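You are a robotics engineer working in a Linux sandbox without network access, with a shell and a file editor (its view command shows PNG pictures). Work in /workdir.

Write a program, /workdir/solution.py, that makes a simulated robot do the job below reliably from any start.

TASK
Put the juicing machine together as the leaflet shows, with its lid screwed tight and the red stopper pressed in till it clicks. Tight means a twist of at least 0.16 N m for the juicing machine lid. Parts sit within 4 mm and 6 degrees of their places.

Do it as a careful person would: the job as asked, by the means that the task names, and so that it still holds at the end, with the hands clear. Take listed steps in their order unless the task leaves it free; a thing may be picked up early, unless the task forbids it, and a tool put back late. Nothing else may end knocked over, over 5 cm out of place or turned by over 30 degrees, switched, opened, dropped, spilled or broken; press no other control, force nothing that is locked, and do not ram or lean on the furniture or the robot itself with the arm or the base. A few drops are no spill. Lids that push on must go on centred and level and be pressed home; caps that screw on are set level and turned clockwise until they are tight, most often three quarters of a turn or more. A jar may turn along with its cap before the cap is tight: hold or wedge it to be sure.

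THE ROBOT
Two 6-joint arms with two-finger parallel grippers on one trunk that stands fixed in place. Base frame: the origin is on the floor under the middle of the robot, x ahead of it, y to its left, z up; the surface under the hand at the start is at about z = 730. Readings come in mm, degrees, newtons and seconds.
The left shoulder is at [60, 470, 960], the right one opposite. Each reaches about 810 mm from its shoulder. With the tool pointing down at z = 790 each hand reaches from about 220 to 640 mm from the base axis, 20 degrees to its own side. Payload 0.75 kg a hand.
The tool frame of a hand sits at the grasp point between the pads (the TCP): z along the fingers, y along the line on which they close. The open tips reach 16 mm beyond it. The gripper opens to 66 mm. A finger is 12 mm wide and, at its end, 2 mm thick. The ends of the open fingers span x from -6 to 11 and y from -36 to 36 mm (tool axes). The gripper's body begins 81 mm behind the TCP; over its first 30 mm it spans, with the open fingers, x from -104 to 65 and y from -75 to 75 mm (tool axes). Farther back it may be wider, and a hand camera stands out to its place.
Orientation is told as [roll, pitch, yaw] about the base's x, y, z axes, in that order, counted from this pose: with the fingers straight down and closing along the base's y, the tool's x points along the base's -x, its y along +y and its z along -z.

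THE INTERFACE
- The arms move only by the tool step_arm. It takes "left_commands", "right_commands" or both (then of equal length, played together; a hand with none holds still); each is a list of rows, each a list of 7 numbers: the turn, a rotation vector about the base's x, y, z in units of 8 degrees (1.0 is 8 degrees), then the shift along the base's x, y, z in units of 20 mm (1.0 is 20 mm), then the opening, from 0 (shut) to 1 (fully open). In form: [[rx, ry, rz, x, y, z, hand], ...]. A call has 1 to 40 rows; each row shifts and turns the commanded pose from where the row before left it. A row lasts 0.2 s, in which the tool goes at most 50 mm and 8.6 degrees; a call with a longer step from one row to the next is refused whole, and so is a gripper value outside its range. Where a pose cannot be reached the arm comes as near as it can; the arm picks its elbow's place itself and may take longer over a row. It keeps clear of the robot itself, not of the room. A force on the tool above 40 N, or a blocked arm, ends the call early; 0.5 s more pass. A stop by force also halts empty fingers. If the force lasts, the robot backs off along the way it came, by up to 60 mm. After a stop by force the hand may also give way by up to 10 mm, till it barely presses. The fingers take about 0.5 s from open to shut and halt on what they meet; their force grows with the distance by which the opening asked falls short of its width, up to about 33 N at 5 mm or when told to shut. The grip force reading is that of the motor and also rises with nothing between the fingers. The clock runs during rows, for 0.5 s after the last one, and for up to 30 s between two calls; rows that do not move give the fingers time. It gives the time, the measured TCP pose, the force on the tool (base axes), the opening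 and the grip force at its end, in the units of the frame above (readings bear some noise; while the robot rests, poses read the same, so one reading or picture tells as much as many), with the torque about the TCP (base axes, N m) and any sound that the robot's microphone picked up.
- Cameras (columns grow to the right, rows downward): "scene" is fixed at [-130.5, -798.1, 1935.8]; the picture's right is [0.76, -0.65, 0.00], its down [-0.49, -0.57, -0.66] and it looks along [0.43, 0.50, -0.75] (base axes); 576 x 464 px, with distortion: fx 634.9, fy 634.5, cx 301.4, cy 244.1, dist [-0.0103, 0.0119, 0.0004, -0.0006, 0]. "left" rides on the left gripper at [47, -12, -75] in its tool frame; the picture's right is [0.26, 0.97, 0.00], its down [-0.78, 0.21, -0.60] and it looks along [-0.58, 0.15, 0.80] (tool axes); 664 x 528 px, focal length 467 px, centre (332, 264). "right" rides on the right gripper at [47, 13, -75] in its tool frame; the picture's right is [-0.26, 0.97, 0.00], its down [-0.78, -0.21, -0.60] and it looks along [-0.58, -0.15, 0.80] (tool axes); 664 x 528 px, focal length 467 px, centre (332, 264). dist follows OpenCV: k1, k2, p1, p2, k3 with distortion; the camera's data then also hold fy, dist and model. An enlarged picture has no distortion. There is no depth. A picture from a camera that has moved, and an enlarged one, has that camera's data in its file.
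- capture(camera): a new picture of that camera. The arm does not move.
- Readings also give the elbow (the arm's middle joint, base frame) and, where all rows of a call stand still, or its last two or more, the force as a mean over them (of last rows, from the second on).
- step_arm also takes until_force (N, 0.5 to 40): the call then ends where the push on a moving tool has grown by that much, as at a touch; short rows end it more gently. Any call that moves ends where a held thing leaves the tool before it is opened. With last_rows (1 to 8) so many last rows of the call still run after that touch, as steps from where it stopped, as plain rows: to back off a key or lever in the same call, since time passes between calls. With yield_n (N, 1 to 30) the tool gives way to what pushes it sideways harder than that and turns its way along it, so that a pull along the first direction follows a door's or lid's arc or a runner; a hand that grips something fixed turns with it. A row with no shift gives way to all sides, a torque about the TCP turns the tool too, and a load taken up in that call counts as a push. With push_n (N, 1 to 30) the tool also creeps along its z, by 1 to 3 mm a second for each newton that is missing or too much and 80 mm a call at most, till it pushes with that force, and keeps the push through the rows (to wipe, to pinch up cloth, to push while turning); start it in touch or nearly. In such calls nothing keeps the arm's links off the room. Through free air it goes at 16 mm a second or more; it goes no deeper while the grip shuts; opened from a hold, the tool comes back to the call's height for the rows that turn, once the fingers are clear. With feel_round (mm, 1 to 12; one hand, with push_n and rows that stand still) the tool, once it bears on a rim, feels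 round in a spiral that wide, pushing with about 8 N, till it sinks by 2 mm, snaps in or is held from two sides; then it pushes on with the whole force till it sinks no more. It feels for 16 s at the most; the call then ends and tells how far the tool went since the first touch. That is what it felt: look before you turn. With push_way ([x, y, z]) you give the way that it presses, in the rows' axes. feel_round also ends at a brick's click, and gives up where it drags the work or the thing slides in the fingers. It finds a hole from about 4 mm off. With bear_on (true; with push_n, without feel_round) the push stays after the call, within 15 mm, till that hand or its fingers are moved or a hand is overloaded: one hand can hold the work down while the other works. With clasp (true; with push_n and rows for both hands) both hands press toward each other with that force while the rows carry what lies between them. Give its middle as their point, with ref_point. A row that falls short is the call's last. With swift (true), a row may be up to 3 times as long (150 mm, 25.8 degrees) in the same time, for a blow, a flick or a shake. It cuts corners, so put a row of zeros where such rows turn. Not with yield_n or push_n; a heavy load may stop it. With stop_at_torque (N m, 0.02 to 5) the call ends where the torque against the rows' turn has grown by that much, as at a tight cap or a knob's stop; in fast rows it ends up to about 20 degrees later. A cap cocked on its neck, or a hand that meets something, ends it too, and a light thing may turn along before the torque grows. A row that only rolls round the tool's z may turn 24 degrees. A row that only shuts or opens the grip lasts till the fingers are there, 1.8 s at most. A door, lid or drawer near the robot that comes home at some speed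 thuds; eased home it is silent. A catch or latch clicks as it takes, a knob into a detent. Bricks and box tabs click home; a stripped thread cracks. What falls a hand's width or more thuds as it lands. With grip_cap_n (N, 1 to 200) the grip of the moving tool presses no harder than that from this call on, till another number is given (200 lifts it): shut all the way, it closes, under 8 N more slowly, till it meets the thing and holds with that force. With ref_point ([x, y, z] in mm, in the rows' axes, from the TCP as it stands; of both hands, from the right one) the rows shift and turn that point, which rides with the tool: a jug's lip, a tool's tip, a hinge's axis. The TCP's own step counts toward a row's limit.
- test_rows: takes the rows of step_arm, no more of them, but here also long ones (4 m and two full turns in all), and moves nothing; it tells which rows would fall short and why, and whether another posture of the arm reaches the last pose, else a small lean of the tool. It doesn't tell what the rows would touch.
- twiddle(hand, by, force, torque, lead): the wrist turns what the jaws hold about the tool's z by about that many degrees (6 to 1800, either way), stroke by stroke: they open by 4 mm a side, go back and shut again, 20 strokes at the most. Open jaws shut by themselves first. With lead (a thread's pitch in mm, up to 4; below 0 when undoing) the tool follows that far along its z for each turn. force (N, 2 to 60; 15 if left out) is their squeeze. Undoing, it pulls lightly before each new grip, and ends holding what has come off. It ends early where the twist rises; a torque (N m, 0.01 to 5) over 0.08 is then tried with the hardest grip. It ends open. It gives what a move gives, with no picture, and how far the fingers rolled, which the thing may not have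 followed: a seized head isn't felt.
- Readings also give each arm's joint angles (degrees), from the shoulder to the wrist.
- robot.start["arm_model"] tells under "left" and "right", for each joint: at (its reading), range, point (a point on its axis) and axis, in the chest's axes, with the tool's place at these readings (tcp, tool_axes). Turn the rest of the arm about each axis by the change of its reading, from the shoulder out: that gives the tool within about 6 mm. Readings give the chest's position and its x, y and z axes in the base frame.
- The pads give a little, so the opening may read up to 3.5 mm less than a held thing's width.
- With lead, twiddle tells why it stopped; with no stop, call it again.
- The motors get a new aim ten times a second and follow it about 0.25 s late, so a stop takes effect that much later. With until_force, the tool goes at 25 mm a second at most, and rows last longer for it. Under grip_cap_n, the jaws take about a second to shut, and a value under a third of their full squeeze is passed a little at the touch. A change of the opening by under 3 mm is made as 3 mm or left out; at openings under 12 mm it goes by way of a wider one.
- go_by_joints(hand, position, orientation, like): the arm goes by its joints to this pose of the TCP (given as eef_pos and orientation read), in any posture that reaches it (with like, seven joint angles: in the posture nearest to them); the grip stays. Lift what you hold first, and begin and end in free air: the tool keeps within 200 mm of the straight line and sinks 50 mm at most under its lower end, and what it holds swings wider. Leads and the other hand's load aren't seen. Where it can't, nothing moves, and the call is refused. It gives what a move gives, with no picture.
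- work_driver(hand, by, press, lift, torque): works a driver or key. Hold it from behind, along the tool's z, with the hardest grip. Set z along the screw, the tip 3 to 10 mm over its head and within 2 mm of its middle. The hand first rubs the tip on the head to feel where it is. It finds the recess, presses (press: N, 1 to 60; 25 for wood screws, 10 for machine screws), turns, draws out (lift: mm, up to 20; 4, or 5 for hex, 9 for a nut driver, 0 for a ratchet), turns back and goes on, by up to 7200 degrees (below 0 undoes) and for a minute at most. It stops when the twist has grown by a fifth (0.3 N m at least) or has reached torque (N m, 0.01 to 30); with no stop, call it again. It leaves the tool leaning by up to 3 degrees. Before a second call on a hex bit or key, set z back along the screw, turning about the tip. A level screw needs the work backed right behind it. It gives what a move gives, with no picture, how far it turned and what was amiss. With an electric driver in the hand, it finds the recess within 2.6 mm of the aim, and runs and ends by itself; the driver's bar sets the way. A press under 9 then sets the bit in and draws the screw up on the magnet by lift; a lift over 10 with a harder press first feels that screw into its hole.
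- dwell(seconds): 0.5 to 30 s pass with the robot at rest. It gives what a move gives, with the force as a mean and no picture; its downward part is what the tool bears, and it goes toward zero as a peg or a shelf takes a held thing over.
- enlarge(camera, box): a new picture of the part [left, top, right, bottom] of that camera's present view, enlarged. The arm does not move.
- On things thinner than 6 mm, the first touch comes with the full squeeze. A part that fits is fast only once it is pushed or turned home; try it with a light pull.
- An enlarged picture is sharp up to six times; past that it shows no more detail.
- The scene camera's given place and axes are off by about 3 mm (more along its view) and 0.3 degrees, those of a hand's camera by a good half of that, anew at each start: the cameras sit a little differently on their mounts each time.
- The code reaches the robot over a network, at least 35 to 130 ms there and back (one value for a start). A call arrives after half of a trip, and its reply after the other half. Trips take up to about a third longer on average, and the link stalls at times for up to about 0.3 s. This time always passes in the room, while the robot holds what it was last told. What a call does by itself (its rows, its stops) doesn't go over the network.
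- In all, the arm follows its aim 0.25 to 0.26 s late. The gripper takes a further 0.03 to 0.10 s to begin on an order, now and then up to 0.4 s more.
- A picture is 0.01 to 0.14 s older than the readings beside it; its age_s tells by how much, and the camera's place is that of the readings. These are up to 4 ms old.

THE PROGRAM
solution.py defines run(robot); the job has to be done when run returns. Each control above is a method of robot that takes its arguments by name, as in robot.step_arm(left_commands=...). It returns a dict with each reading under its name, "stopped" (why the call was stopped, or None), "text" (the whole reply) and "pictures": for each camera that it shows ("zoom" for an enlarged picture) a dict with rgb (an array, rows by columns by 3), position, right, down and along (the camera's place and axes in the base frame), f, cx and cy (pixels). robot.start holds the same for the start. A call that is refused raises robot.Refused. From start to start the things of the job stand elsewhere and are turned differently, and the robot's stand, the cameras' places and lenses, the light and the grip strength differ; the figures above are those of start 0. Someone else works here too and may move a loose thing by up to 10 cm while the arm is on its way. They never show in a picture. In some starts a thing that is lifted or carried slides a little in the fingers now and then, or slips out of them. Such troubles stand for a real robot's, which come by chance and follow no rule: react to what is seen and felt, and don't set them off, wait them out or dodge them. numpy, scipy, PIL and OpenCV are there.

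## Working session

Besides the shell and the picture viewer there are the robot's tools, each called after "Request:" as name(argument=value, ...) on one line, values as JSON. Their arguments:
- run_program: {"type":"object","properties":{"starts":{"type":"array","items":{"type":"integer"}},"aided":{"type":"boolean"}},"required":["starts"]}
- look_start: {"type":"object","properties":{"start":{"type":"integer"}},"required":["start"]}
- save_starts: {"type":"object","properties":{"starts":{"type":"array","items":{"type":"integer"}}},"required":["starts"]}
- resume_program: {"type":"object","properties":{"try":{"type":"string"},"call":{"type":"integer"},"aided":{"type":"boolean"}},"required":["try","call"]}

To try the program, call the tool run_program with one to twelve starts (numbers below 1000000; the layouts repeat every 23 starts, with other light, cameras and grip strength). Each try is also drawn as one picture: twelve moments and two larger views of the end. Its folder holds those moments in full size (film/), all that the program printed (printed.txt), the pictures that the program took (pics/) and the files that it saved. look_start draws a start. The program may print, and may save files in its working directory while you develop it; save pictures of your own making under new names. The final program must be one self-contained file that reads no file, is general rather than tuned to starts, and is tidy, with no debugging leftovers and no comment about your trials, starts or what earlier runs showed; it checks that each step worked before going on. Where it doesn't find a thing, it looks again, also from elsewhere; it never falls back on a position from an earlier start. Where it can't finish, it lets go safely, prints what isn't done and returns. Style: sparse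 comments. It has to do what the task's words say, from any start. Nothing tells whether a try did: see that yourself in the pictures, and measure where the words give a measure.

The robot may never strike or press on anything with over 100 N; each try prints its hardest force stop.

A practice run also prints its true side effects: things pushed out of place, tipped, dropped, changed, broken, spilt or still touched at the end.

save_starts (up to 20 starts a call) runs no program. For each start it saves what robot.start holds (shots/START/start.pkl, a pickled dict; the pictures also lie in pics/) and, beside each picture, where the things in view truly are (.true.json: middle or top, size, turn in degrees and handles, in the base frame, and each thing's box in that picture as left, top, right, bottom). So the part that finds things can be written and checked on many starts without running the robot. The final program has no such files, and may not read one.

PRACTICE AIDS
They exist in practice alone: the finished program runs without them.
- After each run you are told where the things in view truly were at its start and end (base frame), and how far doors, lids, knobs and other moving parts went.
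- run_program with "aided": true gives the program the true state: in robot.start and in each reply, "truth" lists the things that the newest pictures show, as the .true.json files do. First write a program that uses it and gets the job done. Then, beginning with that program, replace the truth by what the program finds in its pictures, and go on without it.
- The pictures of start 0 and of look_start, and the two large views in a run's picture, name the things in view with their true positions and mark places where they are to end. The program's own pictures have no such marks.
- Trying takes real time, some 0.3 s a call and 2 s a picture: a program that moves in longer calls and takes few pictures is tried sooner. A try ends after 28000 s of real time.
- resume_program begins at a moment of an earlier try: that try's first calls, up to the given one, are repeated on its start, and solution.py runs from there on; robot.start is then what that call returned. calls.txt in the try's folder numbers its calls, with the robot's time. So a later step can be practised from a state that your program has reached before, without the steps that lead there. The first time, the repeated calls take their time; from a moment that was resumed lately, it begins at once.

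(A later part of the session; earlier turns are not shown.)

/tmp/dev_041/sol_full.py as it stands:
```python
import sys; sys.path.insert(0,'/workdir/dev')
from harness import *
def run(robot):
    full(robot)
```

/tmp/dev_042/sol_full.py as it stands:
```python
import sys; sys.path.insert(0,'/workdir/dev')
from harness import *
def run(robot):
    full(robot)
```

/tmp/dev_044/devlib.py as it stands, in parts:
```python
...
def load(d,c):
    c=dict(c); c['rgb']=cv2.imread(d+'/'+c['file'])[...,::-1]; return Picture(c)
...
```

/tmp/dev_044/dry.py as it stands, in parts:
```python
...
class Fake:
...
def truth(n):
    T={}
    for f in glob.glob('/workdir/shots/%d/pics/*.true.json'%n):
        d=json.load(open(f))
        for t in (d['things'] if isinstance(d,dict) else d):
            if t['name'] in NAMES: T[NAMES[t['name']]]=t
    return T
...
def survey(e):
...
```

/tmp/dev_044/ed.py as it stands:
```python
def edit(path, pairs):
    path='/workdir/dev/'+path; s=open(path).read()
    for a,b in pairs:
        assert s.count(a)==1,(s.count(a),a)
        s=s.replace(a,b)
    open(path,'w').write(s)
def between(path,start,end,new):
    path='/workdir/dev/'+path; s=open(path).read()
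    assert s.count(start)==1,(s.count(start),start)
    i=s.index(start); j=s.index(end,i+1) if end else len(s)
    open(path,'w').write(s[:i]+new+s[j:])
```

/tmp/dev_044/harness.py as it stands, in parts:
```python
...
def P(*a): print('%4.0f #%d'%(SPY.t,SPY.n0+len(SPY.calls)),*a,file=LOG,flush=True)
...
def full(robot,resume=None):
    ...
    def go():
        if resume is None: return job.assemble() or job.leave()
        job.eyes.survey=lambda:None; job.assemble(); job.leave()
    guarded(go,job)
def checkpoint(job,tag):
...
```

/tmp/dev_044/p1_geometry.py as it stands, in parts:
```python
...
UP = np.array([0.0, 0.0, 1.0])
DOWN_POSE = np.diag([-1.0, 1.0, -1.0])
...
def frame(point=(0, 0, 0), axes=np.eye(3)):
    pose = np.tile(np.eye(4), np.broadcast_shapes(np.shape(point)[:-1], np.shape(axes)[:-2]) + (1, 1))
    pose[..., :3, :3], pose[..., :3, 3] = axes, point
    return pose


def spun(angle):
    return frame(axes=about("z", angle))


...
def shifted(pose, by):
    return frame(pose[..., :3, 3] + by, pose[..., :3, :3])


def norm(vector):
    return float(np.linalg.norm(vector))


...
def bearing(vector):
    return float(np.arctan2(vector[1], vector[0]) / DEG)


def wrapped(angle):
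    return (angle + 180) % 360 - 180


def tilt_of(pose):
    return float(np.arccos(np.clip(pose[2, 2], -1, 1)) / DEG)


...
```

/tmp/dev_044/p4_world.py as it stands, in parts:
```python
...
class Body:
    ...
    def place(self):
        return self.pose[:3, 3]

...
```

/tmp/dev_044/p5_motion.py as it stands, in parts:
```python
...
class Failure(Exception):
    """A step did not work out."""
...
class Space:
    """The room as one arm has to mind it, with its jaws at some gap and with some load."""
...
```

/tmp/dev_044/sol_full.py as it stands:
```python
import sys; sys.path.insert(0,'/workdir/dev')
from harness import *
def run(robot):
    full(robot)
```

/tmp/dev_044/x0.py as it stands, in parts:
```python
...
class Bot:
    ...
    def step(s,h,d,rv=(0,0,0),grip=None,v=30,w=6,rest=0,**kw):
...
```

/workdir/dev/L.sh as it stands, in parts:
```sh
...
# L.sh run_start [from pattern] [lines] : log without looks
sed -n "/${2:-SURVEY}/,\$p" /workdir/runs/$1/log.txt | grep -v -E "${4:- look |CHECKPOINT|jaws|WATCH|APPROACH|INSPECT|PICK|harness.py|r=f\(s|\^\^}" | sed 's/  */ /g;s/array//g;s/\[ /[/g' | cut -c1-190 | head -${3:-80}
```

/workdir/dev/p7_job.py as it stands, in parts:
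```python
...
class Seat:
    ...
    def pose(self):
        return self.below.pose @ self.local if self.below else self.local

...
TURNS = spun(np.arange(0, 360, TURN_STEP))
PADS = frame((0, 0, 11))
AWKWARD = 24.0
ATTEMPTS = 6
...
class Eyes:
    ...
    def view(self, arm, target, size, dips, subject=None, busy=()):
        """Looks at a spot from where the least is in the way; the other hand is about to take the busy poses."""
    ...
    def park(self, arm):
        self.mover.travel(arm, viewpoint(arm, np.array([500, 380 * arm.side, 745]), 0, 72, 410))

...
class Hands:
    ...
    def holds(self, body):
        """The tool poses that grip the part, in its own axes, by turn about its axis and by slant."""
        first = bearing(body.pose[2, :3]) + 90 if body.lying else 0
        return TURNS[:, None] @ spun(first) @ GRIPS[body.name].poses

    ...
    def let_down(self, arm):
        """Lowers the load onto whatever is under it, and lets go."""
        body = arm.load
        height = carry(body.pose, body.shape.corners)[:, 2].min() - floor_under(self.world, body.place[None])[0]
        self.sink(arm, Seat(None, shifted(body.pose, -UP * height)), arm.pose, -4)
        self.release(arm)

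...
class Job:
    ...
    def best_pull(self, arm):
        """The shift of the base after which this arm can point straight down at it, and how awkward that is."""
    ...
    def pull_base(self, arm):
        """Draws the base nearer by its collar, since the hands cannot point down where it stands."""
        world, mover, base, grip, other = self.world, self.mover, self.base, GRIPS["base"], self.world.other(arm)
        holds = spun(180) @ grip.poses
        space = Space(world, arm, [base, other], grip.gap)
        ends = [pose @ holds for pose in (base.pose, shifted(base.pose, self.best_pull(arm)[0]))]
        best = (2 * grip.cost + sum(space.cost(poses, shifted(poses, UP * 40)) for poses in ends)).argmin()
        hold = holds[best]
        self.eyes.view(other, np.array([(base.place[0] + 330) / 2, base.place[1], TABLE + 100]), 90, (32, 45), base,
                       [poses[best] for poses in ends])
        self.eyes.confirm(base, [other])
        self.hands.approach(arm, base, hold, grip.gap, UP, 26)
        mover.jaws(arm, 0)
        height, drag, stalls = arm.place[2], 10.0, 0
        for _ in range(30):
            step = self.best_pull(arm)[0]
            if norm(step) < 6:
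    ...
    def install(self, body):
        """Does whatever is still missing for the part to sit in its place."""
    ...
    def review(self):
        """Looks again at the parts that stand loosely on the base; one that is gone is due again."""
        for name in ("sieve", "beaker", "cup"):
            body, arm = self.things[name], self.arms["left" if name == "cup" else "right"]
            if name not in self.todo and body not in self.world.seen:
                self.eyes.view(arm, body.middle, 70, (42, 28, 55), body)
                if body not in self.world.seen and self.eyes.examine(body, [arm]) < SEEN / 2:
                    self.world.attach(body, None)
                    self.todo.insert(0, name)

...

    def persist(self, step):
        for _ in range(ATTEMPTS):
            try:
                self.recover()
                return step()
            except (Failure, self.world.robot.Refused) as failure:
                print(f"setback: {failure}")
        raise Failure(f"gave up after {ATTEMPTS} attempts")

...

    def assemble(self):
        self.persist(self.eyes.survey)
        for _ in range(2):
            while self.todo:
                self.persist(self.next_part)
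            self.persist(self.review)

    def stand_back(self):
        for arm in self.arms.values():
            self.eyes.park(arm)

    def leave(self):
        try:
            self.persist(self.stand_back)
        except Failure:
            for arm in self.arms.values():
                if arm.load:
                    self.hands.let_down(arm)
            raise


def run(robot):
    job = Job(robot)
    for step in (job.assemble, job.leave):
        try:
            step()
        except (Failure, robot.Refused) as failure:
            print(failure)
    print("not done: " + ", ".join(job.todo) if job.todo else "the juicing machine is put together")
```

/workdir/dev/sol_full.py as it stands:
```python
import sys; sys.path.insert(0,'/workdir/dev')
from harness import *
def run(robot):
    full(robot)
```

```bash
cd /workdir; cat dev/dry.py | head -120; cat dev/dryall.sh; cat dev/devlib.py
```

```text
"""kinematic dry run with true poses: python3 dev/dry.py starts..."""
import sys; sys.path.insert(0,'/workdir/dev')
import devlib,json,traceback
from devlib import *
VERB='-v' in sys.argv
class Fake:
    class Refused(Exception): pass
    def __init__(s,start):
        s.start=start; s.pose={h:read_pose(start,h) for h in('left','right')}; s.gap={'left':66,'right':66}; s.t=0; s.free=False; s.width=0; s.turned=0; s.read=dict(s.pose)
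    def step_arm(s,**k):
        h='left' if 'left_commands' in k else 'right'; rows=np.array(k[h+'_commands']); r={'stopped':None,'text':''}
        assert len(rows)<=40
        for row in rows:
            if norm(row[3:6])*20>50 or norm(row[:3])*8>8.6: raise s.Refused('long row %s'%row)
            s.pose[h]=twisted(s.pose[h],np.r_[row[3:6]*20,row[:3]*8*DEG])
            arm=JOB.arms[h]; q=arm.joints(s.pose[h]); band=np.array([0.1,0.3+0.001*norm(arm.chain(q)[4][:2,3]-arm.shoulder[:2]),0.25,0.18,0.2,0.1])*(not s.free)
            s.read[h]=arm.chain(np.clip(arm.joints(s.read[h]),q-band,q+band))[5]
        s.t+=0.2*len(rows)+.6; s.gap[h]=max(rows[-1,6]*66,s.width if rows[-1,6]==0 else 0)
        for a in s.pose:
            r[a+'_eef_pos']=s.read[a][:3,3]; r[a+'_orientation']=Rotation.from_matrix(s.read[a][:3,:3]@DOWN_POSE).as_euler('xyz',degrees=True)
            r[a+'_finger_gap']=s.gap[a]; r[a+'_force']=[0,0,0]; r[a+'_ft_torque']=[0,0,0]
        return r
def truth(n):
    T={}
    for f in glob.glob('/workdir/shots/%d/pics/*.true.json'%n):
        d=json.load(open(f))
        for t in (d['things'] if isinstance(d,dict) else d):
            if t['name'] in NAMES: T[NAMES[t['name']]]=t
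    return T
import devlib
World.look=lambda w,name,*a:(w.seen.update(w.known()),[setattr(b,'vague',False) for b in w.known()],{b:1.0 for b in w.known()})[2]
World.clicked=lambda w:JOB.todo[0]=='stopper'
def survey(e):
    w=e.world
    for arm in w.arms.values(): e.mover.travel(arm, viewpoint(arm, np.array([520, 0, 745]), -45 * arm.side, 42, 520))
    for n,b in w.things.items():
        k={'left tray':'trayL','right tray':'trayR'}.get(n,n)
        if k not in T: OUT.append('no '+n) if 'tray' not in n else 0; p=frame((500,330*(1 if k in('trayL',)+SIDES['left'] else -1)+(0 if 'tray' in n else 300),TABLE))
        else: p=true_pose(T[k])
        if n=='stopper' and k in T: p=frame(p[:3,3],about('z',T[k]['yaw']+180))@resting(b)
        b.local=p
    for arm in w.arms.values():
        for x, y, heading, dip in ((520, 230, -45, 65), (520, 330, 0, 72), (300, 300, -25, 82)):
            e.mover.travel(arm, viewpoint(arm, np.array([x, y * arm.side, 745]), heading * arm.side, dip, 410))
Eyes.survey=survey
Eyes.inspect=lambda e,arm,body:e.view(arm,carry(body.pose,body.shape.middle),max(body.shape.size,50),(62,50,74),body)
_st=Mover.strain
def strain(m,arm,pose,force,rows=4):
    R.free=True; r=_st(m,arm,pose if force[2]>=0 else arm.pose,np.zeros(3),rows); R.free=False; return r
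Mover.strain=strain
_pick=Hands.pick
def pick(h,arm,body,hold): R.width=GRIPS[body.name].width; _pick(h,arm,body,hold)
Hands.pick=pick
def sink(h,arm,seat,planned,floor,aside=0,swivel=0): h.mover.straight(arm,h.goal(arm,seat,planned,max(floor,0))); return planned
Hands.sink=sink
def locate(j,body,drop):
    j.world.put(body,shifted(j.seats[body.name].pose,-UP*5*(body.name=='lid' and R.turned>0)),np.zeros(6),j.base)
Job.locate=locate
_roll=Mover.roll
def roll(m,arm,step,count,*a,**k):
    if a: count=max(min(count,int((270-R.turned)/step)),1); R.turned+=step*count
    r=_roll(m,arm,step,count,*a,**k)
    if R.turned>=265 and a: r['stopped']='torque'; r[arm.name+'_ft_torque']=[0,0,1]
    return r
Mover.roll=roll
_ch=Hands.choose
def choose(h,arm,body,seat=None):
    r=_ch(h,arm,body,seat)
    if (r[2]>16 and seat) or VERB: OUT.append('%s %s%s %.0f'%(arm.name[0],body.name,'' if seat else '(aside)',r[2])+(' @%d,%d'%tuple(body.place[:2]) if r[2]>16 else ''))
    return r
Hands.choose=choose
_mv=Job.move
def move(j,body,arm,*a): p=body.place; _mv(j,body,arm,*a); OUT.append('move %s %d,%d>%d,%d'%(body.name,*p[:2],*body.place[:2]))
Job.move=move
def say(*a):
    e=sys.exc_info()[1]; tb=traceback.extract_tb(e.__traceback__) if e else []
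    m='[%s: %s @%s]'%(JOB.todo[0] if JOB.todo else '',' '.join(map(str,a)),'<'.join(t.name for t in tb[::-1][1:4]))
    if m not in OUT: OUT.append(m)
devlib.print=say
devlib.ATTEMPTS=2
for n in [int(a) for a in sys.argv[1:] if a!='-v']:
    OUT=[]; T=truth(n); R=Fake(pickle.load(open('/workdir/shots/%d/start.pkl'%n,'rb'))); JOB=Job(R); t0=time.process_time()
    try: JOB.assemble(); JOB.leave()
    except Failure as e: OUT.append('FAILED')
    print(n,'base',JOB.base.place[:2].round(),'t %.0f cpu %.0f'%(R.t,time.process_time()-t0),'; '.join(OUT),flush=True)
#!/bin/bash
cd /workdir; export OMP_NUM_THREADS=1 OPENBLAS_NUM_THREADS=1
echo ${@:-$(seq 0 22)} | tr ' ' '\n' | xargs -P2 -I{} sh -c 'python3 dev/dry.py {} 2>&1 | tail -3' | cut -c1-300 | sort -n
"""loads the parts of the solution into one namespace for offline work"""
import glob,os,pickle,sys,time
HERE=os.path.dirname(os.path.abspath(__file__))
for _f in sorted(glob.glob(HERE+'/p[0-9]_*.py')): exec(compile(open(_f).read(),_f,'exec'),globals())
cv2.setNumThreads(1)
np.set_printoptions(precision=2,suppress=True,linewidth=170)
NAMES={'juicing machine base':'base','pulp cup':'cup','juice beaker':'beaker','froth sieve':'sieve','juicing bowl':'bowl','shaft seal':'seal','wiper cage':'cage','strainer basket':'strainer','juicing auger':'auger','feed hopper':'hopper','food pusher':'pusher','juicing machine lid':'lid','spout stopper':'stopper','juicing machine fittings tray':'trayR','juicing machine parts tray':'trayL'}
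OFFS={'base':(37.5,0,0),'bowl':(18.7,0,0)}
def true_pose(t):
    n=NAMES[t['name']]; R=about('z',t['yaw']+90)
    z=t['foot_top_z'][0]
    if z==735: z=TRAY
    return frame(np.array([*t['centre'][:2],z])+R@OFFS.get(n,(0,0,0)),R)
def shape_of(n): return SHAPES['tray' if n.startswith('tray') else n]
def read_pose(r,h): return frame(r[h+'_eef_pos'],Rotation.from_euler('xyz',r[h+'_orientation'],degrees=True).as_matrix()@DOWN_POSE)
def load(d,c):
    c=dict(c); c['rgb']=cv2.imread(d+'/'+c['file'])[...,::-1]; return Picture(c)
def draw(pic,E,sup=None,s=1,gamma=.7):
    im=(255*(pic.rgb[...,::-1]/255.)**gamma).astype(np.uint8); im=cv2.resize(im,None,fx=s,fy=s,interpolation=cv2.INTER_CUBIC)
    for i,u in enumerate(E.pixels):
        q=1 if sup is None else min(1,sup[i]*2)
        cv2.circle(im,tuple(np.round(((u+.5)*s-.5)*16).astype(int)),12,(0,int(255*q),255 if q<.6 else 0),-1,cv2.LINE_AA,4)
    return im
def tile(ims,cols,f='/tmp/a.png',s=1):
    h=max(i.shape[0] for i in ims); w=max(i.shape[1] for i in ims); rows=(len(ims)+cols-1)//cols
    W=np.zeros((h*rows,w*cols,3),np.uint8)
    for j,i in enumerate(ims): W[j//cols*h:j//cols*h+i.shape[0],j%cols*w:j%cols*w+i.shape[1]]=i
    cv2.imwrite(f,cv2.resize(W,None,fx=s,fy=s,interpolation=cv2.INTER_AREA))
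```

```bash
cd /workdir; cat > /tmp/ed1.py <<'EOF'
import sys; sys.path.insert(0,'/workdir/dev')
from ed import *
edit('/workdir/dev/p7_job.py',[
('''        holds = spun(180) @ grip.poses
        space = Space(world, arm, [base, other], grip.gap)
        ends = [pose @ holds for pose in (base.pose, shifted(base.pose, self.best_pull(arm)[0]))]
        best = (2 * grip.cost + sum(space.cost(poses, shifted(poses, UP * 40)) for poses in ends)).argmin()
        hold = holds[best]
''','''        holds, step = spun(COLLAR)[:, None] @ grip.poses, self.best_pull(arm)[0]
        space = Space(world, arm, [base, other], grip.gap)
        ends = [pose @ holds for pose in (base.pose, shifted(base.pose, step))]
        cost = 2 * grip.cost + sum(space.cost(poses, shifted(poses, UP * 40)) for poses in ends)
        # Unless it is held on the side to which it goes, the base swings round.
        cost += (norm(step) * wrapped(COLLAR - bearing(step))[:, None] / 1500) ** 2
        if not np.isfinite(cost.min()):
            raise Failure("no way to hold the base")
        best = np.unravel_index(cost.argmin(), cost.shape)
        hold = holds[best]
'''),
('''PADS = frame((0, 0, 11))
''','''COLLAR = np.r_[-120:121:15, 170, 180, 190]  # clear of the notches for the spouts
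PADS = frame((0, 0, 11))
'''),
('''        """Looks again at the parts that stand loosely on the base; one that is gone is due again."""
        for name in ("sieve", "beaker", "cup"):
''','''        """Looks again at the parts that stand loosely on the machine; one that is gone is due again."""
        for name in ("pusher", "hopper", "sieve", "beaker", "cup"):
'''),
])
between('/workdir/dev/p7_job.py','    def assemble(self):','def run(robot):','''    def stand_back(self):
        for arm in self.arms.values():
            self.eyes.view(arm, self.base.place + UP * 190, 110, (35, 25, 45), self.base)

    def assemble(self):
        self.persist(self.eyes.survey)
        for _ in range(2):
            while self.todo:
                self.persist(self.next_part)
            self.persist(self.stand_back)
            self.persist(self.review)

    def withdraw(self):
        """Leaves unfinished work with the hands empty and out of the way."""
        try:
            self.persist(lambda: [self.eyes.park(arm) for arm in self.arms.values()])
        except Failure:
            for arm in self.arms.values():
                if arm.load:
                    self.hands.let_down(arm)


''')
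EOF
cat dev/ed.py; python3 /tmp/ed1.py; tail -32 dev/p7_job.py; grep -c "lost hold" runs/04[0-4]_start*/log.txt | grep -v ":0"
```

```text
def edit(path, pairs):
    path='/workdir/dev/'+path; s=open(path).read()
    for a,b in pairs:
        assert s.count(a)==1,(s.count(a),a)
        s=s.replace(a,b)
    open(path,'w').write(s)
def between(path,start,end,new):
    path='/workdir/dev/'+path; s=open(path).read()
    assert s.count(start)==1,(s.count(start),start)
    i=s.index(start); j=s.index(end,i+1) if end else len(s)
    open(path,'w').write(s[:i]+new+s[j:])
        self.install(self.things[self.todo[0]])
        self.todo.pop(0)

    def assemble(self):
        self.persist(self.eyes.survey)
        for _ in range(2):
            while self.todo:
                self.persist(self.next_part)
            self.persist(self.review)

    def stand_back(self):
        for arm in self.arms.values():
            self.eyes.park(arm)

    def leave(self):
        try:
            self.persist(self.stand_back)
        except Failure:
            for arm in self.arms.values():
                if arm.load:
                    self.hands.let_down(arm)
            raise


def run(robot):
    job = Job(robot)
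    for step in (job.assemble, job.leave):
        try:
            step()
        except (Failure, robot.Refused) as failure:
            print(failure)
    print("not done: " + ", ".join(job.todo) if job.todo else "the juicing machine is put together")Traceback (most recent call last):
  File "/tmp/ed1.py", line 3, in <module>
    edit('/workdir/dev/p7_job.py',[
    ~~~~^^^^^^^^^^^^^^^^^^^^^^^^^^^
    ('''        holds = spun(180) @ grip.poses
    ^^^^^^^^^^^^^^^^^^^^^^^^^^^^^^^^^^^^^^^^^^
    ...<23 lines>...
    '''),
    ^^^^^
    ])
    ^^
  File "/workdir/dev/ed.py", line 2, in edit
    path='/workdir/dev/'+path; s=open(path).read()
                                 ~~~~^^^^^^
FileNotFoundError: [Errno 2] No such file or directory: '/workdir/dev//workdir/dev/p7_job.py'
```

```bash
cd /workdir; python3 - <<'EOF'
s=open('/tmp/ed1.py').read().replace("'/workdir/dev/p7_job.py'","'p7_job.py'")
s=s[:s.index("between(")]
exec(s)
between('p7_job.py','    def persist(self, step):',None,'''    def attempt(self, step, *arguments):
        try:
            step(*arguments)
            return True
        except (Failure, self.world.robot.Refused) as failure:
            print(f"setback: {failure}")
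            return False

    def persist(self, step):
        if not any(self.attempt(self.recover) and self.attempt(step) for _ in range(ATTEMPTS)):
            raise Failure(f"gave up after {ATTEMPTS} attempts")

    def next_part(self):
        self.install(self.things[self.todo[0]])
        self.todo.pop(0)

    def stand_back(self):
        for arm in self.arms.values():
            self.eyes.view(arm, self.base.place + UP * 190, 110, (35, 25, 45), self.base)

    def assemble(self):
        self.persist(self.eyes.survey)
        for _ in range(3):
            while self.todo:
                self.persist(self.next_part)
            self.persist(self.stand_back)
            self.persist(self.review)
            if not self.todo:
                return
        raise Failure("the parts do not stay in their places")

    def withdraw(self):
        """Leaves unfinished work with the hands empty and out of the way."""
        self.attempt(self.recover)
        for arm in self.arms.values():
            if arm.load:
                self.attempt(self.hands.let_down, arm)
            self.attempt(self.eyes.park, arm)


def run(robot):
    job = Job(robot)
    try:
        job.assemble()
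    except Failure as failure:
        print(failure)
        job.withdraw()
    print("not done: " + ", ".join(job.todo) if job.todo else "the juicing machine is put together")
''')
edit('harness.py',[('''        if resume is None: return job.assemble() or job.leave()
        job.eyes.survey=lambda:None; job.assemble(); job.leave()
''','''        if resume is not None: job.eyes.survey=lambda:None
        try: job.assemble()
        except Failure as e: P('EXC gave up',e,job.todo); print('gave up',job.todo); job.withdraw()
''')])
edit('dry.py',[("try: JOB.assemble(); JOB.leave()","try: JOB.assemble()"),
("def move(j,body,arm,*a)","""_pb=Job.pull_base
def pull_base(j,arm):
    p=j.base.place.copy(); _ap=j.hands.approach
    def ap(arm,body,hold,*a): OUT.append('pull %s a%.0f s%.0f dir %.0f'%(arm.name[0],bearing(hold[:3,3]),tilt_of(hold@frame(axes=DOWN_POSE)),bearing(j.best_pull(arm)[0]))); _ap(arm,body,hold,*a)
    j.hands.approach=ap; _pb(j,arm); del j.hands.approach
Job.pull_base=pull_base
def move(j,body,arm,*a)""")])
EOF
bash dev/dryall.sh | cut -c1-200
```

```text
0 base [372.  38.] t 613 cpu 18 move seal 484,-332>285,0; move seal 285,0>255,345; pull l a166 s25 dir 165
1 base [380.  24.] t 644 cpu 22 move seal 267,-129>285,0; move seal 285,0>300,345; pull l a175 s35 dir -177
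2 base [367.  24.] t 645 cpu 22 move seal 297,-203>285,0; move seal 285,0>405,270; pull l a-172 s15 dir -168
3 base [373. -44.] t 557 cpu 16 pull r a-176 s25 dir 177; r seal 17 @252,-454
4 base [375. -42.] t 571 cpu 20 move seal 260,-98>300,-345; pull r a-163 s45 dir -150
5 base [372.  41.] t 602 cpu 17 move seal 544,-287>285,0; move seal 285,0>285,345; pull l a178 s15 dir -177
6 base [371. -45.] t 559 cpu 17 pull r a172 s15 dir 174; r seal 18 @228,-327
7 base [374.  38.] t 612 cpu 17 move seal 448,-180>285,0; move seal 285,0>285,345; pull l a178 s15 dir 180
8 base [372. -44.] t 553 cpu 16 pull r a-178 s15 dir 177
9 base [366.  40.] t 647 cpu 20 move seal 271,-305>270,0; move seal 270,0>255,330; pull l a166 s25 dir 147
10 base [370. -44.] t 532 cpu 16 pull r a-178 s15 dir 180
11 base [370.  32.] t 607 cpu 18 move seal 420,-155>285,0; move seal 285,0>405,300; pull l a176 s25 dir 180
12 base [371.  44.] t 582 cpu 17 move seal 271,-120>285,0; move seal 285,0>285,345; pull l a176 s25 dir -177
13 base [373. -45.] t 563 cpu 17 pull r a-178 s15 dir 177
14 base [366. -29.] t 543 cpu 18 pull r a-165 s35 dir -171
15 base [371. -43.] t 549 cpu 17 pull r a-176 s25 dir 180
16 base [371.  42.] t 624 cpu 18 move seal 324,-214>285,0; move seal 285,0>255,345; pull l a-172 s15 dir -165
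17 base [377. -46.] t 534 cpu 17 pull r a172 s15 dir 174
18 base [373. -46.] t 639 cpu 26 move seal 290,-153>315,-345; pull r a-173 s45 dir -153; pull r a-90 s0 dir -96
19 base [371. -40.] t 531 cpu 16 pull r a-168 s15 dir -159
20 base [370. -44.] t 540 cpu 16 pull r a-168 s15 dir -162; r seal 16 @264,-459
21 base [370. -39.] t 579 cpu 17 move sieve 262,-196>255,-345; pull r a-166 s25 dir -168
22 base [366. -32.] t 551 cpu 17 pull r a-175 s35 dir 180
```

```bash
cd /workdir; cat > /tmp/d18.py <<'EOF'
import sys; sys.argv=['x']
exec(open('/workdir/dev/dry.py').read())
_bp=Job.best_pull
def bp(j,arm):
    r=_bp(j,arm)
    if arm.name=='right' and j.todo[0] in('cup','beaker'): print(j.todo[0],j.base.place[:2].round(),'%.0f'%bearing(j.base.pose[:,0]),r[0][:2].round(),'%.1f'%r[1])
    return r
Job.best_pull=bp
n=18; OUT=[]; T=truth(n); R=Fake(pickle.load(open('/workdir/shots/%d/start.pkl'%n,'rb'))); JOB=Job(R)
JOB.eyes.survey()
for i in range(2): JOB.next_part()
print(OUT,[ (t.place.round(),bearing(t.pose[:,0])) for t in JOB.trays])
EOF
python3 /tmp/d18.py
```

```text
cup [571.  57.] 1 [-200. -102.] 63.8
cup [571.  57.] 1 [-200. -102.] 63.8
cup [571.  57.] 1 [-200. -102.] 63.8
cup [571.  57.] 1 [-200. -102.] 63.8
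cup [553.  51.] 1 [-178. -103.] 50.5
cup [537.  45.] 1 [-165.  -95.] 22.3
cup [521.  42.] 1 [-147.  -85.] 9.9
cup [505.  40.] 1 [-134.  -87.] 5.5
cup [490.  39.] 1 [-117.  -85.] 3.4
cup [475.  37.] 1 [-101.  -82.] 3.0
cup [462.  36.] 1 [-89. -80.] 2.7
cup [449.  35.] 1 [-78. -78.] 2.6
cup [437.  34.] 1 [-63. -78.] 2.7
cup [426.  32.] 1 [-56. -77.] 2.5
cup [416.  31.] 1 [-45. -78.] 2.6
cup [408.  29.] 1 [-36. -71.] 2.4
cup [401.  27.] 1 [-31. -69.] 2.3
cup [402.  36.] 1 [-30. -79.] 2.6
cup [390.  21.] 1 [-18. -68.] 2.1
cup [387.  19.] 1 [-17. -63.] 1.9
cup [391.  28.] 1 [-19. -72.] 2.2
cup [381.  14.] 1 [ -9. -59.] 1.7
cup [381.  11.] 1 [-11. -54.] 1.7
cup [386.  21.] 1 [-17. -63.] 2.1
cup [377.   7.] 1 [ -5. -50.] 1.6
cup [378.   5.] 1 [ -8. -49.] 1.4
cup [384.  15.] 1 [-12. -59.] 1.7
cup [376.   1.] 1 [ -5. -45.] 1.3
cup [378.  -1.] 1 [ -7. -44.] 1.3
cup [384.   8.] 1 [-14. -53.] 1.6
cup [376.  -5.] 1 [ -4. -40.] 1.1
cup [377.  -7.] 1 [ -6. -40.] 1.2
cup [384.   3.] 1 [-13. -48.] 1.4
beaker [376. -10.] 1 [ -4. -35.] 1.0
beaker [376. -10.] 1 [ -4. -35.] 1.0
beaker [376. -10.] 1 [ -4. -35.] 1.0
beaker [376. -10.] 1 [ -4. -35.] 1.0
beaker [374. -32.] 1 [ -2. -15.] 0.8
beaker [373. -46.] 1 [0. 0.] 0.7
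['move seal 290,-153>315,-345', 'pull r a-173 s45 dir -153', 'pull r a-90 s0 dir -96'] [(array([500., 330., 730.]), 0.0), (array([ 563., -313.,  730.]), 2.0)]
```

```bash
cd /workdir; cp dev/sol_full.py solution.py
```

```text
(no output)
```

Request:
run_program(starts=[38,0,103,104,105,106,107,108,109,110], aided=true)

```text
start 38: the program ran to its end; ended at 921 s after 845 calls; force stops 0; side effects: none; picture: runs/046_start38/film.png
truly, at the start (base frame, mm): juicing machine base middle [535.0, -50.0, 823.0], turned -84.0 degrees; pulp cup middle [520.0, -486.0, 782.0], turned -95.0 degrees; juice beaker middle [538.0, -287.0, 782.0], turned -95.0 degrees; froth sieve middle [417.0, -345.0, 750.0], turned -73.0 degrees; juicing bowl middle [604.0, 330.0, 777.0], turned -90.0 degrees; shaft seal middle [542.0, -369.0, 744.0], turned 82.0 degrees; wiper cage middle [660.0, -323.0, 766.0], turned -95.0 degrees; strainer basket middle [647.0, -472.0, 772.0], turned -95.0 degrees; juicing auger middle [507.0, 176.0, 775.0], turned -90.0 degrees; feed hopper middle [632.0, 175.0, 757.0], turned -90.0 degrees; food pusher middle [404.0, 196.0, 780.0], turned -90.0 degrees; juicing machine lid middle [438.0, 339.0, 775.0], turned -90.0 degrees; spout stopper middle [260.0, -382.0, 741.0], turned 104.0 degrees; juicing machine parts tray middle [529.0, 265.0, 734.0], turned -90.0 degrees; juicing machine fittings tray middle [554.0, -388.0, 734.0], turned -95.0 degrees
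truly, at the end (base frame, mm): juicing machine base middle [333.0, -41.0, 823.0], turned -93.0 degrees; pulp cup middle [272.0, 35.0, 789.0], turned 158.0 degrees; juice beaker middle [266.0, -108.0, 788.0], turned -91.0 degrees; froth sieve middle [266.0, -107.0, 825.0], turned 91.0 degrees; juicing bowl middle [354.0, -41.0, 912.0], turned -95.0 degrees; feed hopper middle [373.0, -42.0, 1031.0], turned 150.0 degrees; food pusher middle [372.0, -43.0, 1022.0], turned -61.0 degrees; juicing machine lid middle [373.0, -43.0, 985.0], turned -170.0 degrees; spout stopper middle [277.0, -97.0, 898.0], turned 179.0 degrees; juicing machine parts tray middle [530.0, 265.0, 734.0], turned -90.0 degrees

start 0: the program ran to its end; ended at 888 s after 797 calls; force stops 0; side effects: none; picture: runs/046_start0/film.png
truly, at the start (base frame, mm): juicing machine base middle [484.0, -5.0, 823.0], turned -84.0 degrees; pulp cup middle [399.0, -449.0, 782.0], turned 63.0 degrees; juice beaker middle [476.0, -228.0, 782.0], turned -90.0 degrees; froth sieve middle [392.0, -329.0, 750.0], turned -90.0 degrees; juicing bowl middle [564.0, 390.0, 777.0], turned -87.0 degrees; shaft seal middle [484.0, -332.0, 744.0], turned -49.0 degrees; wiper cage middle [601.0, -253.0, 766.0], turned -90.0 degrees; strainer basket middle [602.0, -403.0, 772.0], turned -90.0 degrees; juicing auger middle [477.0, 229.0, 775.0], turned -87.0 degrees; feed hopper middle [602.0, 236.0, 757.0], turned -87.0 degrees; food pusher middle [359.0, 240.0, 780.0], turned 98.0 degrees; juicing machine lid middle [398.0, 388.0, 775.0], turned -87.0 degrees; spout stopper middle [255.0, -331.0, 741.0], turned -58.0 degrees; juicing machine fittings tray middle [502.0, -328.0, 734.0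], turned -90.0 degrees
truly, at the end (base frame, mm): juicing machine base middle [330.0, -38.0, 823.0], turned -96.0 degrees; pulp cup middle [273.0, 41.0, 789.0], turned 34.0 degrees; juice beaker middle [259.0, -103.0, 788.0], turned 4.0 degrees; froth sieve middle [261.0, -102.0, 825.0], turned -42.0 degrees; juicing bowl middle [350.0, -39.0, 912.0], turned -98.0 degrees; feed hopper middle [369.0, -43.0, 1031.0], turned -138.0 degrees; food pusher middle [369.0, -42.0, 1022.0], turned -42.0 degrees; juicing machine lid middle [369.0, -42.0, 985.0], turned -71.0 degrees; spout stopper middle [271.0, -92.0, 898.0], turned -101.0 degrees; juicing machine fittings tray middle [502.0, -328.0, 734.0], turned -90.0 degrees; juicing machine parts tray middle [494.0, 320.0, 734.0], turned -87.0 degrees

start 103: the program ran to its end; ended at 876 s after 825 calls; force stops 1, the hardest at 41 N; side effects: none; picture: runs/046_start103/film.png
truly, at the start (base frame, mm): juicing machine base middle [508.0, 33.0, 823.0], turned -90.0 degrees; pulp cup middle [435.0, -379.0, 782.0], turned -100.0 degrees; juice beaker middle [520.0, -165.0, 782.0], turned -90.0 degrees; froth sieve middle [435.0, -265.0, 750.0], turned -90.0 degrees; juicing bowl middle [619.0, 430.0, 777.0], turned -90.0 degrees; shaft seal middle [420.0, -155.0, 744.0], turned -90.0 degrees; wiper cage middle [645.0, -190.0, 766.0], turned -90.0 degrees; strainer basket middle [647.0, -380.0, 772.0], turned -28.0 degrees; juicing auger middle [523.0, 275.0, 775.0], turned -90.0 degrees; feed hopper middle [648.0, 275.0, 757.0], turned -90.0 degrees; food pusher middle [257.0, 220.0, 775.0], turned -54.0 degrees; juicing machine lid middle [453.0, 438.0, 775.0], turned -90.0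 degrees; spout stopper middle [260.0, -190.0, 741.0], turned -121.0 degrees; juicing machine fittings tray middle [545.0, -265.0, 734.0], turned -90.0 degrees; juicing machine parts tray middle [545.0, 365.0, 734.0], turned -90.0 degrees
truly, at the end (base frame, mm): juicing machine base middle [335.0, 45.0, 823.0], turned -97.0 degrees; pulp cup middle [281.0, 125.0, 789.0], turned 137.0 degrees; juice beaker middle [261.0, -19.0, 788.0], turned -144.0 degrees; froth sieve middle [261.0, -18.0, 825.0], turned -154.0 degrees; juicing bowl middle [356.0, 44.0, 912.0], turned -100.0 degrees; feed hopper middle [375.0, 40.0, 1031.0], turned 157.0 degrees; food pusher middle [375.0, 40.0, 1022.0], turned 30.0 degrees; juicing machine lid middle [374.0, 40.0, 985.0], turned 5.0 degrees; spout stopper middle [274.0, -6.0, 898.0], turned -175.0 degrees; juicing machine parts tray middle [545.0, 365.0, 734.0], turned -90.0 degrees; juicing machine fittings tray middle [545.0, -265.0, 734.0], turned -90.0 degrees

start 104: the program ran to its end; ended at 977 s after 928 calls; force stops 0; side effects: none; picture: runs/046_start104/film.png
truly, at the start (base frame, mm): juicing machine base middle [523.0, 51.0, 823.0], turned -88.0 degrees; pulp cup middle [543.0, -376.0, 782.0], turned -87.0 degrees; juice beaker middle [531.0, -176.0, 782.0], turned -87.0 degrees; froth sieve middle [452.0, -281.0, 750.0], turned -87.0 degrees; juicing bowl middle [614.0, 450.0, 777.0], turned -93.0 degrees; shaft seal middle [271.0, -120.0, 740.0], turned -14.0 degrees; wiper cage middle [657.0, -194.0, 766.0], turned -87.0 degrees; strainer basket middle [666.0, -344.0, 772.0], turned -87.0 degrees; juicing auger middle [510.0, 299.0, 775.0], turned -93.0 degrees;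 feed hopper middle [635.0, 293.0, 757.0], turned -93.0 degrees; food pusher middle [408.0, 324.0, 780.0], turned -93.0 degrees; juicing machine lid middle [448.0, 465.0, 775.0], turned -93.0 degrees; spout stopper middle [413.0, -193.0, 746.0], turned 136.0 degrees
truly, at the end (base frame, mm): juicing machine base middle [333.0, 41.0, 823.0], turned -94.0 degrees; pulp cup middle [274.0, 118.0, 789.0], turned -97.0 degrees; juice beaker middle [264.0, -25.0, 788.0], turned -177.0 degrees; froth sieve middle [264.0, -24.0, 825.0], turned -68.0 degrees; juicing bowl middle [354.0, 41.0, 912.0], turned -96.0 degrees; feed hopper middle [372.0, 39.0, 1031.0], turned -143.0 degrees; food pusher middle [372.0, 39.0, 1022.0], turned 128.0 degrees; juicing machine lid middle [373.0, 39.0, 985.0], turned -23.0 degrees; spout stopper middle [276.0, -14.0, 898.0], turned 131.0 degrees

start 105: the program ran to its end; ended at 950 s after 849 calls; force stops 0; side effects: none; picture: runs/046_start105/film.png
truly, at the start (base frame, mm): juicing machine base middle [509.0, -58.0, 823.0], turned -87.0 degrees; pulp cup middle [480.0, -497.0, 782.0], turned -88.0 degrees; juice beaker middle [475.0, -297.0, 782.0], turned -88.0 degrees; froth sieve middle [393.0, -400.0, 750.0], turned -88.0 degrees; juicing bowl middle [570.0, 327.0, 777.0], turned -95.0 degrees; shaft seal middle [253.0, -307.0, 740.0], turned 3.0 degrees; wiper cage middle [601.0, -319.0, 766.0], turned -88.0 degrees; strainer basket middle [605.0, -469.0, 772.0], turned -88.0 degrees; juicing auger middle [461.0, 181.0, 775.0], turned -95.0 degrees; feed hopper middle [585.0, 170.0, 757.0], turned -95.0 degrees; food pusher middle [360.0, 210.0, 780.0], turned -95.0 degrees; juicing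 machine lid middle [405.0, 349.0, 775.0], turned -95.0 degrees; spout stopper middle [495.0, -382.0, 746.0], turned 48.0 degrees; juicing machine fittings tray middle [503.0, -397.0, 734.0], turned -88.0 degrees
truly, at the end (base frame, mm): juicing machine base middle [334.0, -41.0, 823.0], turned -93.0 degrees; pulp cup middle [275.0, 34.0, 789.0], turned -67.0 degrees; juice beaker middle [266.0, -110.0, 788.0], turned 77.0 degrees; froth sieve middle [266.0, -109.0, 825.0], turned 10.0 degrees; juicing bowl middle [355.0, -41.0, 912.0], turned -96.0 degrees; feed hopper middle [373.0, -44.0, 1031.0], turned -129.0 degrees; food pusher middle [373.0, -44.0, 1022.0], turned 171.0 degrees; juicing machine lid middle [374.0, -44.0, 985.0], turned 35.0 degrees; spout stopper middle [277.0, -97.0, 898.0], turned -156.0 degrees; juicing machine parts tray middle [490.0, 269.0, 734.0], turned -95.0 degrees

start 106: the program ran to its end; ended at 914 s after 786 calls; force stops 0; side effects: none; picture: runs/046_start106/film.png
truly, at the start (base frame, mm): juicing machine base middle [522.0, 4.0, 823.0], turned -94.0 degrees; pulp cup middle [419.0, -436.0, 782.0], turned 9.0 degrees; juice beaker middle [470.0, -215.0, 782.0], turned -90.0 degrees; froth sieve middle [385.0, -315.0, 750.0], turned -90.0 degrees; juicing bowl middle [569.0, 381.0, 777.0], turned -90.0 degrees; shaft seal middle [266.0, -210.0, 740.0], turned -93.0 degrees; wiper cage middle [595.0, -240.0, 766.0], turned -90.0 degrees; strainer basket middle [552.0, -430.0, 772.0], turned -90.0 degrees; juicing auger middle [473.0, 225.0, 775.0], turned -90.0 degrees; feed hopper middle [598.0, 225.0, 757.0], turned -90.0 degrees; food pusher middle [378.0, 263.0, 780.0], turned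 124.0 degrees; juicing machine lid middle [403.0, 388.0, 775.0], turned -90.0 degrees; spout stopper middle [340.0, -393.0, 746.0], turned -49.0 degrees; juicing machine fittings tray middle [495.0, -315.0, 734.0], turned -90.0 degrees; juicing machine parts tray middle [495.0, 315.0, 734.0], turned -90.0 degrees
truly, at the end (base frame, mm): juicing machine base middle [339.0, -34.0, 823.0], turned -104.0 degrees; pulp cup middle [295.0, 51.0, 789.0], turned -160.0 degrees; juice beaker middle [259.0, -86.0, 788.0], turned 102.0 degrees; froth sieve middle [260.0, -86.0, 825.0], turned 93.0 degrees; juicing bowl middle [360.0, -39.0, 912.0], turned -107.0 degrees; feed hopper middle [376.0, -40.0, 1036.0], turned 131.0 degrees; food pusher middle [399.0, 532.0, 757.0], turned -10.0 degrees; juicing machine lid middle [377.0, -45.0, 985.0], turned 12.0 degrees; spout stopper middle [340.0, -394.0, 746.0], turned -100.0 degrees; juicing machine fittings tray middle [495.0, -315.0, 734.0], turned -90.0 degrees; juicing machine parts tray middle [495.0, 315.0, 734.0], turned -90.0 degrees
gave up ['pusher', 'stopper']

start 107: the program ran to its end; ended at 941 s after 832 calls; force stops 0; side effects: none; picture: runs/046_start107/film.png
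truly, at the start (base frame, mm): juicing machine base middle [535.0, -50.0, 823.0], turned -84.0 degrees; pulp cup middle [520.0, -486.0, 782.0], turned -95.0 degrees; juice beaker middle [538.0, -287.0, 782.0], turned -95.0 degrees; froth sieve middle [417.0, -345.0, 750.0], turned -73.0 degrees; juicing bowl middle [604.0, 330.0, 777.0], turned -90.0 degrees; shaft seal middle [542.0, -370.0, 744.0], turned 82.0 degrees; wiper cage middle [660.0, -323.0, 766.0], turned -95.0 degrees; strainer basket middle [647.0, -472.0, 772.0], turned -95.0 degrees; juicing auger middle [507.0, 175.0, 775.0], turned -90.0 degrees; feed hopper middle [632.0, 175.0, 757.0], turned -90.0 degrees; food pusher middle [404.0, 196.0, 780.0], turned -90.0 degrees; juicing machine lid middle [438.0, 339.0, 775.0], turned -90.0 degrees; spout stopper middle [259.0, -383.0, 741.0], turned 104.0 degrees
truly, at the end (base frame, mm): juicing machine base middle [335.0, -45.0, 823.0], turned -93.0 degrees; pulp cup middle [274.0, 31.0, 789.0], turned -116.0 degrees; juice beaker middle [268.0, -112.0, 788.0], turned 180.0 degrees; froth sieve middle [269.0, -112.0, 825.0], turned -178.0 degrees; juicing bowl middle [356.0, -45.0, 912.0], turned -95.0 degrees; feed hopper middle [375.0, -48.0, 1031.0], turned -124.0 degrees; food pusher middle [375.0, -48.0, 1022.0], turned 13.0 degrees; juicing machine lid middle [375.0, -47.0, 985.0], turned 24.0 degrees; spout stopper middle [279.0, -101.0, 898.0], turned -173.0 degrees; juicing machine parts tray middle [530.0, 265.0, 734.0], turned -90.0 degrees

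start 108: the program ran to its end; ended at 997 s after 877 calls; force stops 0; side effects: none; picture: runs/046_start108/film.png
truly, at the start (base frame, mm): juicing machine base middle [498.0, 96.0, 823.0], turned -94.0 degrees; pulp cup middle [520.0, -315.0, 782.0], turned -90.0 degrees; juice beaker middle [520.0, -115.0, 782.0], turned -90.0 degrees; froth sieve middle [435.0, -215.0, 750.0], turned -90.0 degrees; juicing bowl middle [615.0, 504.0, 777.0], turned -87.0 degrees; shaft seal middle [323.0, -215.0, 740.0], turned 109.0 degrees; wiper cage middle [645.0, -140.0, 766.0], turned -90.0 degrees; strainer basket middle [645.0, -290.0, 772.0], turned -90.0 degrees; juicing auger middle [528.0, 365.0, 775.0], turned -179.0 degrees; feed hopper middle [651.0, 350.0, 757.0], turned -87.0 degrees; food pusher middle [422.0, 360.0, 780.0], turned -87.0 degrees; juicing machine lid middle [448.0, 504.0, 775.0], turned -87.0 degrees; spout stopper middle [448.0, -143.0, 746.0], turned -103.0 degrees; juicing machine fittings tray middle [545.0, -215.0, 734.0], turned -90.0 degrees
truly, at the end (base frame, mm): juicing machine base middle [328.0, 53.0, 823.0], turned -91.0 degrees; pulp cup middle [265.0, 125.0, 789.0], turned 141.0 degrees; juice beaker middle [263.0, -16.0, 788.0], turned -88.0 degrees; froth sieve middle [263.0, -15.0, 825.0], turned -160.0 degrees; juicing bowl middle [349.0, 54.0, 912.0], turned -93.0 degrees; feed hopper middle [368.0, 54.0, 1031.0], turned 144.0 degrees; food pusher middle [368.0, 53.0, 1022.0], turned 36.0 degrees; juicing machine lid middle [368.0, 53.0, 985.0], turned -14.0 degrees; spout stopper middle [275.0, -5.0, 898.0], turned -51.0 degrees

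start 109: the program ran to its end; ended at 988 s after 867 calls; force stops 0; side effects: none; picture: runs/046_start109/film.png
truly, at the start (base frame, mm): juicing machine base middle [494.0, -60.0, 823.0], turned -93.0 degrees; pulp cup middle [453.0, -485.0, 782.0], turned -110.0 degrees; juice beaker middle [470.0, -265.0, 782.0], turned -90.0 degrees; froth sieve middle [385.0, -365.0, 750.0], turned -90.0 degrees; juicing bowl middle [569.0, 330.0, 777.0], turned -90.0 degrees; shaft seal middle [370.0, -255.0, 744.0], turned -90.0 degrees; wiper cage middle [595.0, -290.0, 766.0], turned -90.0 degrees; strainer basket middle [595.0, -440.0, 772.0], turned -90.0 degrees; juicing auger middle [473.0, 175.0, 775.0], turned -90.0 degrees; feed hopper middle [598.0, 175.0, 757.0], turned -90.0 degrees; food pusher middle [346.0, 198.0, 780.0], turned 91.0 degrees; juicing machine lid middle [403.0, 338.0, 775.0], turned -90.0 degrees; spout stopper middle [313.0, -252.0, 744.0], turned 176.0 degrees; juicing machine fittings tray middle [495.0, -365.0, 734.0], turned -90.0 degrees
truly, at the end (base frame, mm): juicing machine base middle [330.0, -38.0, 823.0], turned -95.0 degrees; pulp cup middle [273.0, 39.0, 789.0], turned 43.0 degrees; juice beaker middle [260.0, -104.0, 788.0], turned 44.0 degrees; froth sieve middle [260.0, -104.0, 825.0], turned 91.0 degrees; juicing bowl middle [351.0, -39.0, 912.0], turned -98.0 degrees; feed hopper middle [369.0, -42.0, 1031.0], turned -126.0 degrees; food pusher middle [369.0, -42.0, 1022.0], turned -140.0 degrees; juicing machine lid middle [370.0, -42.0, 985.0], turned -112.0 degrees; spout stopper middle [272.0, -92.0, 898.0], turned -70.0 degrees; juicing machine parts tray middle [495.0, 265.0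, 734.0], turned -90.0 degrees

start 110: the program ran to its end; ended at 985 s after 876 calls; force stops 0; side effects: none; picture: runs/046_start110/film.png
truly, at the start (base frame, mm): juicing machine base middle [534.0, 56.0, 823.0], turned -89.0 degrees; pulp cup middle [541.0, -413.0, 782.0], turned -88.0 degrees; juice beaker middle [535.0, -213.0, 782.0], turned -88.0 degrees; froth sieve middle [453.0, -316.0, 750.0], turned -88.0 degrees; juicing bowl middle [608.0, 465.0, 777.0], turned -89.0 degrees; shaft seal middle [290.0, -153.0, 740.0], turned -43.0 degrees; wiper cage middle [661.0, -235.0, 766.0], turned -88.0 degrees; strainer basket middle [665.0, -385.0, 772.0], turned -88.0 degrees; juicing auger middle [514.0, 309.0, 775.0], turned -89.0 degrees; feed hopper middle [639.0, 310.0, 757.0], turned -89.0 degrees; food pusher middle [416.0, 349.0, 780.0], turned -161.0 degrees; juicing machine lid middle [442.0, 471.0, 775.0], turned -89.0 degrees; spout stopper middle [449.0, -392.0, 746.0], turned -129.0 degrees
truly, at the end (base frame, mm): juicing machine base middle [318.0, -44.0, 823.0], turned -86.0 degrees; pulp cup middle [249.0, 23.0, 789.0], turned 160.0 degrees; juice beaker middle [259.0, -119.0, 788.0], turned 101.0 degrees; froth sieve middle [259.0, -118.0, 825.0], turned 64.0 degrees; juicing bowl middle [339.0, -41.0, 912.0], turned -88.0 degrees; feed hopper middle [357.0, -42.0, 1031.0], turned -148.0 degrees; food pusher middle [357.0, -42.0, 1022.0], turned 82.0 degrees; juicing machine lid middle [358.0, -41.0, 985.0], turned 62.0 degrees; spout stopper middle [269.0, -106.0, 898.0], turned 164.0 degrees
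```

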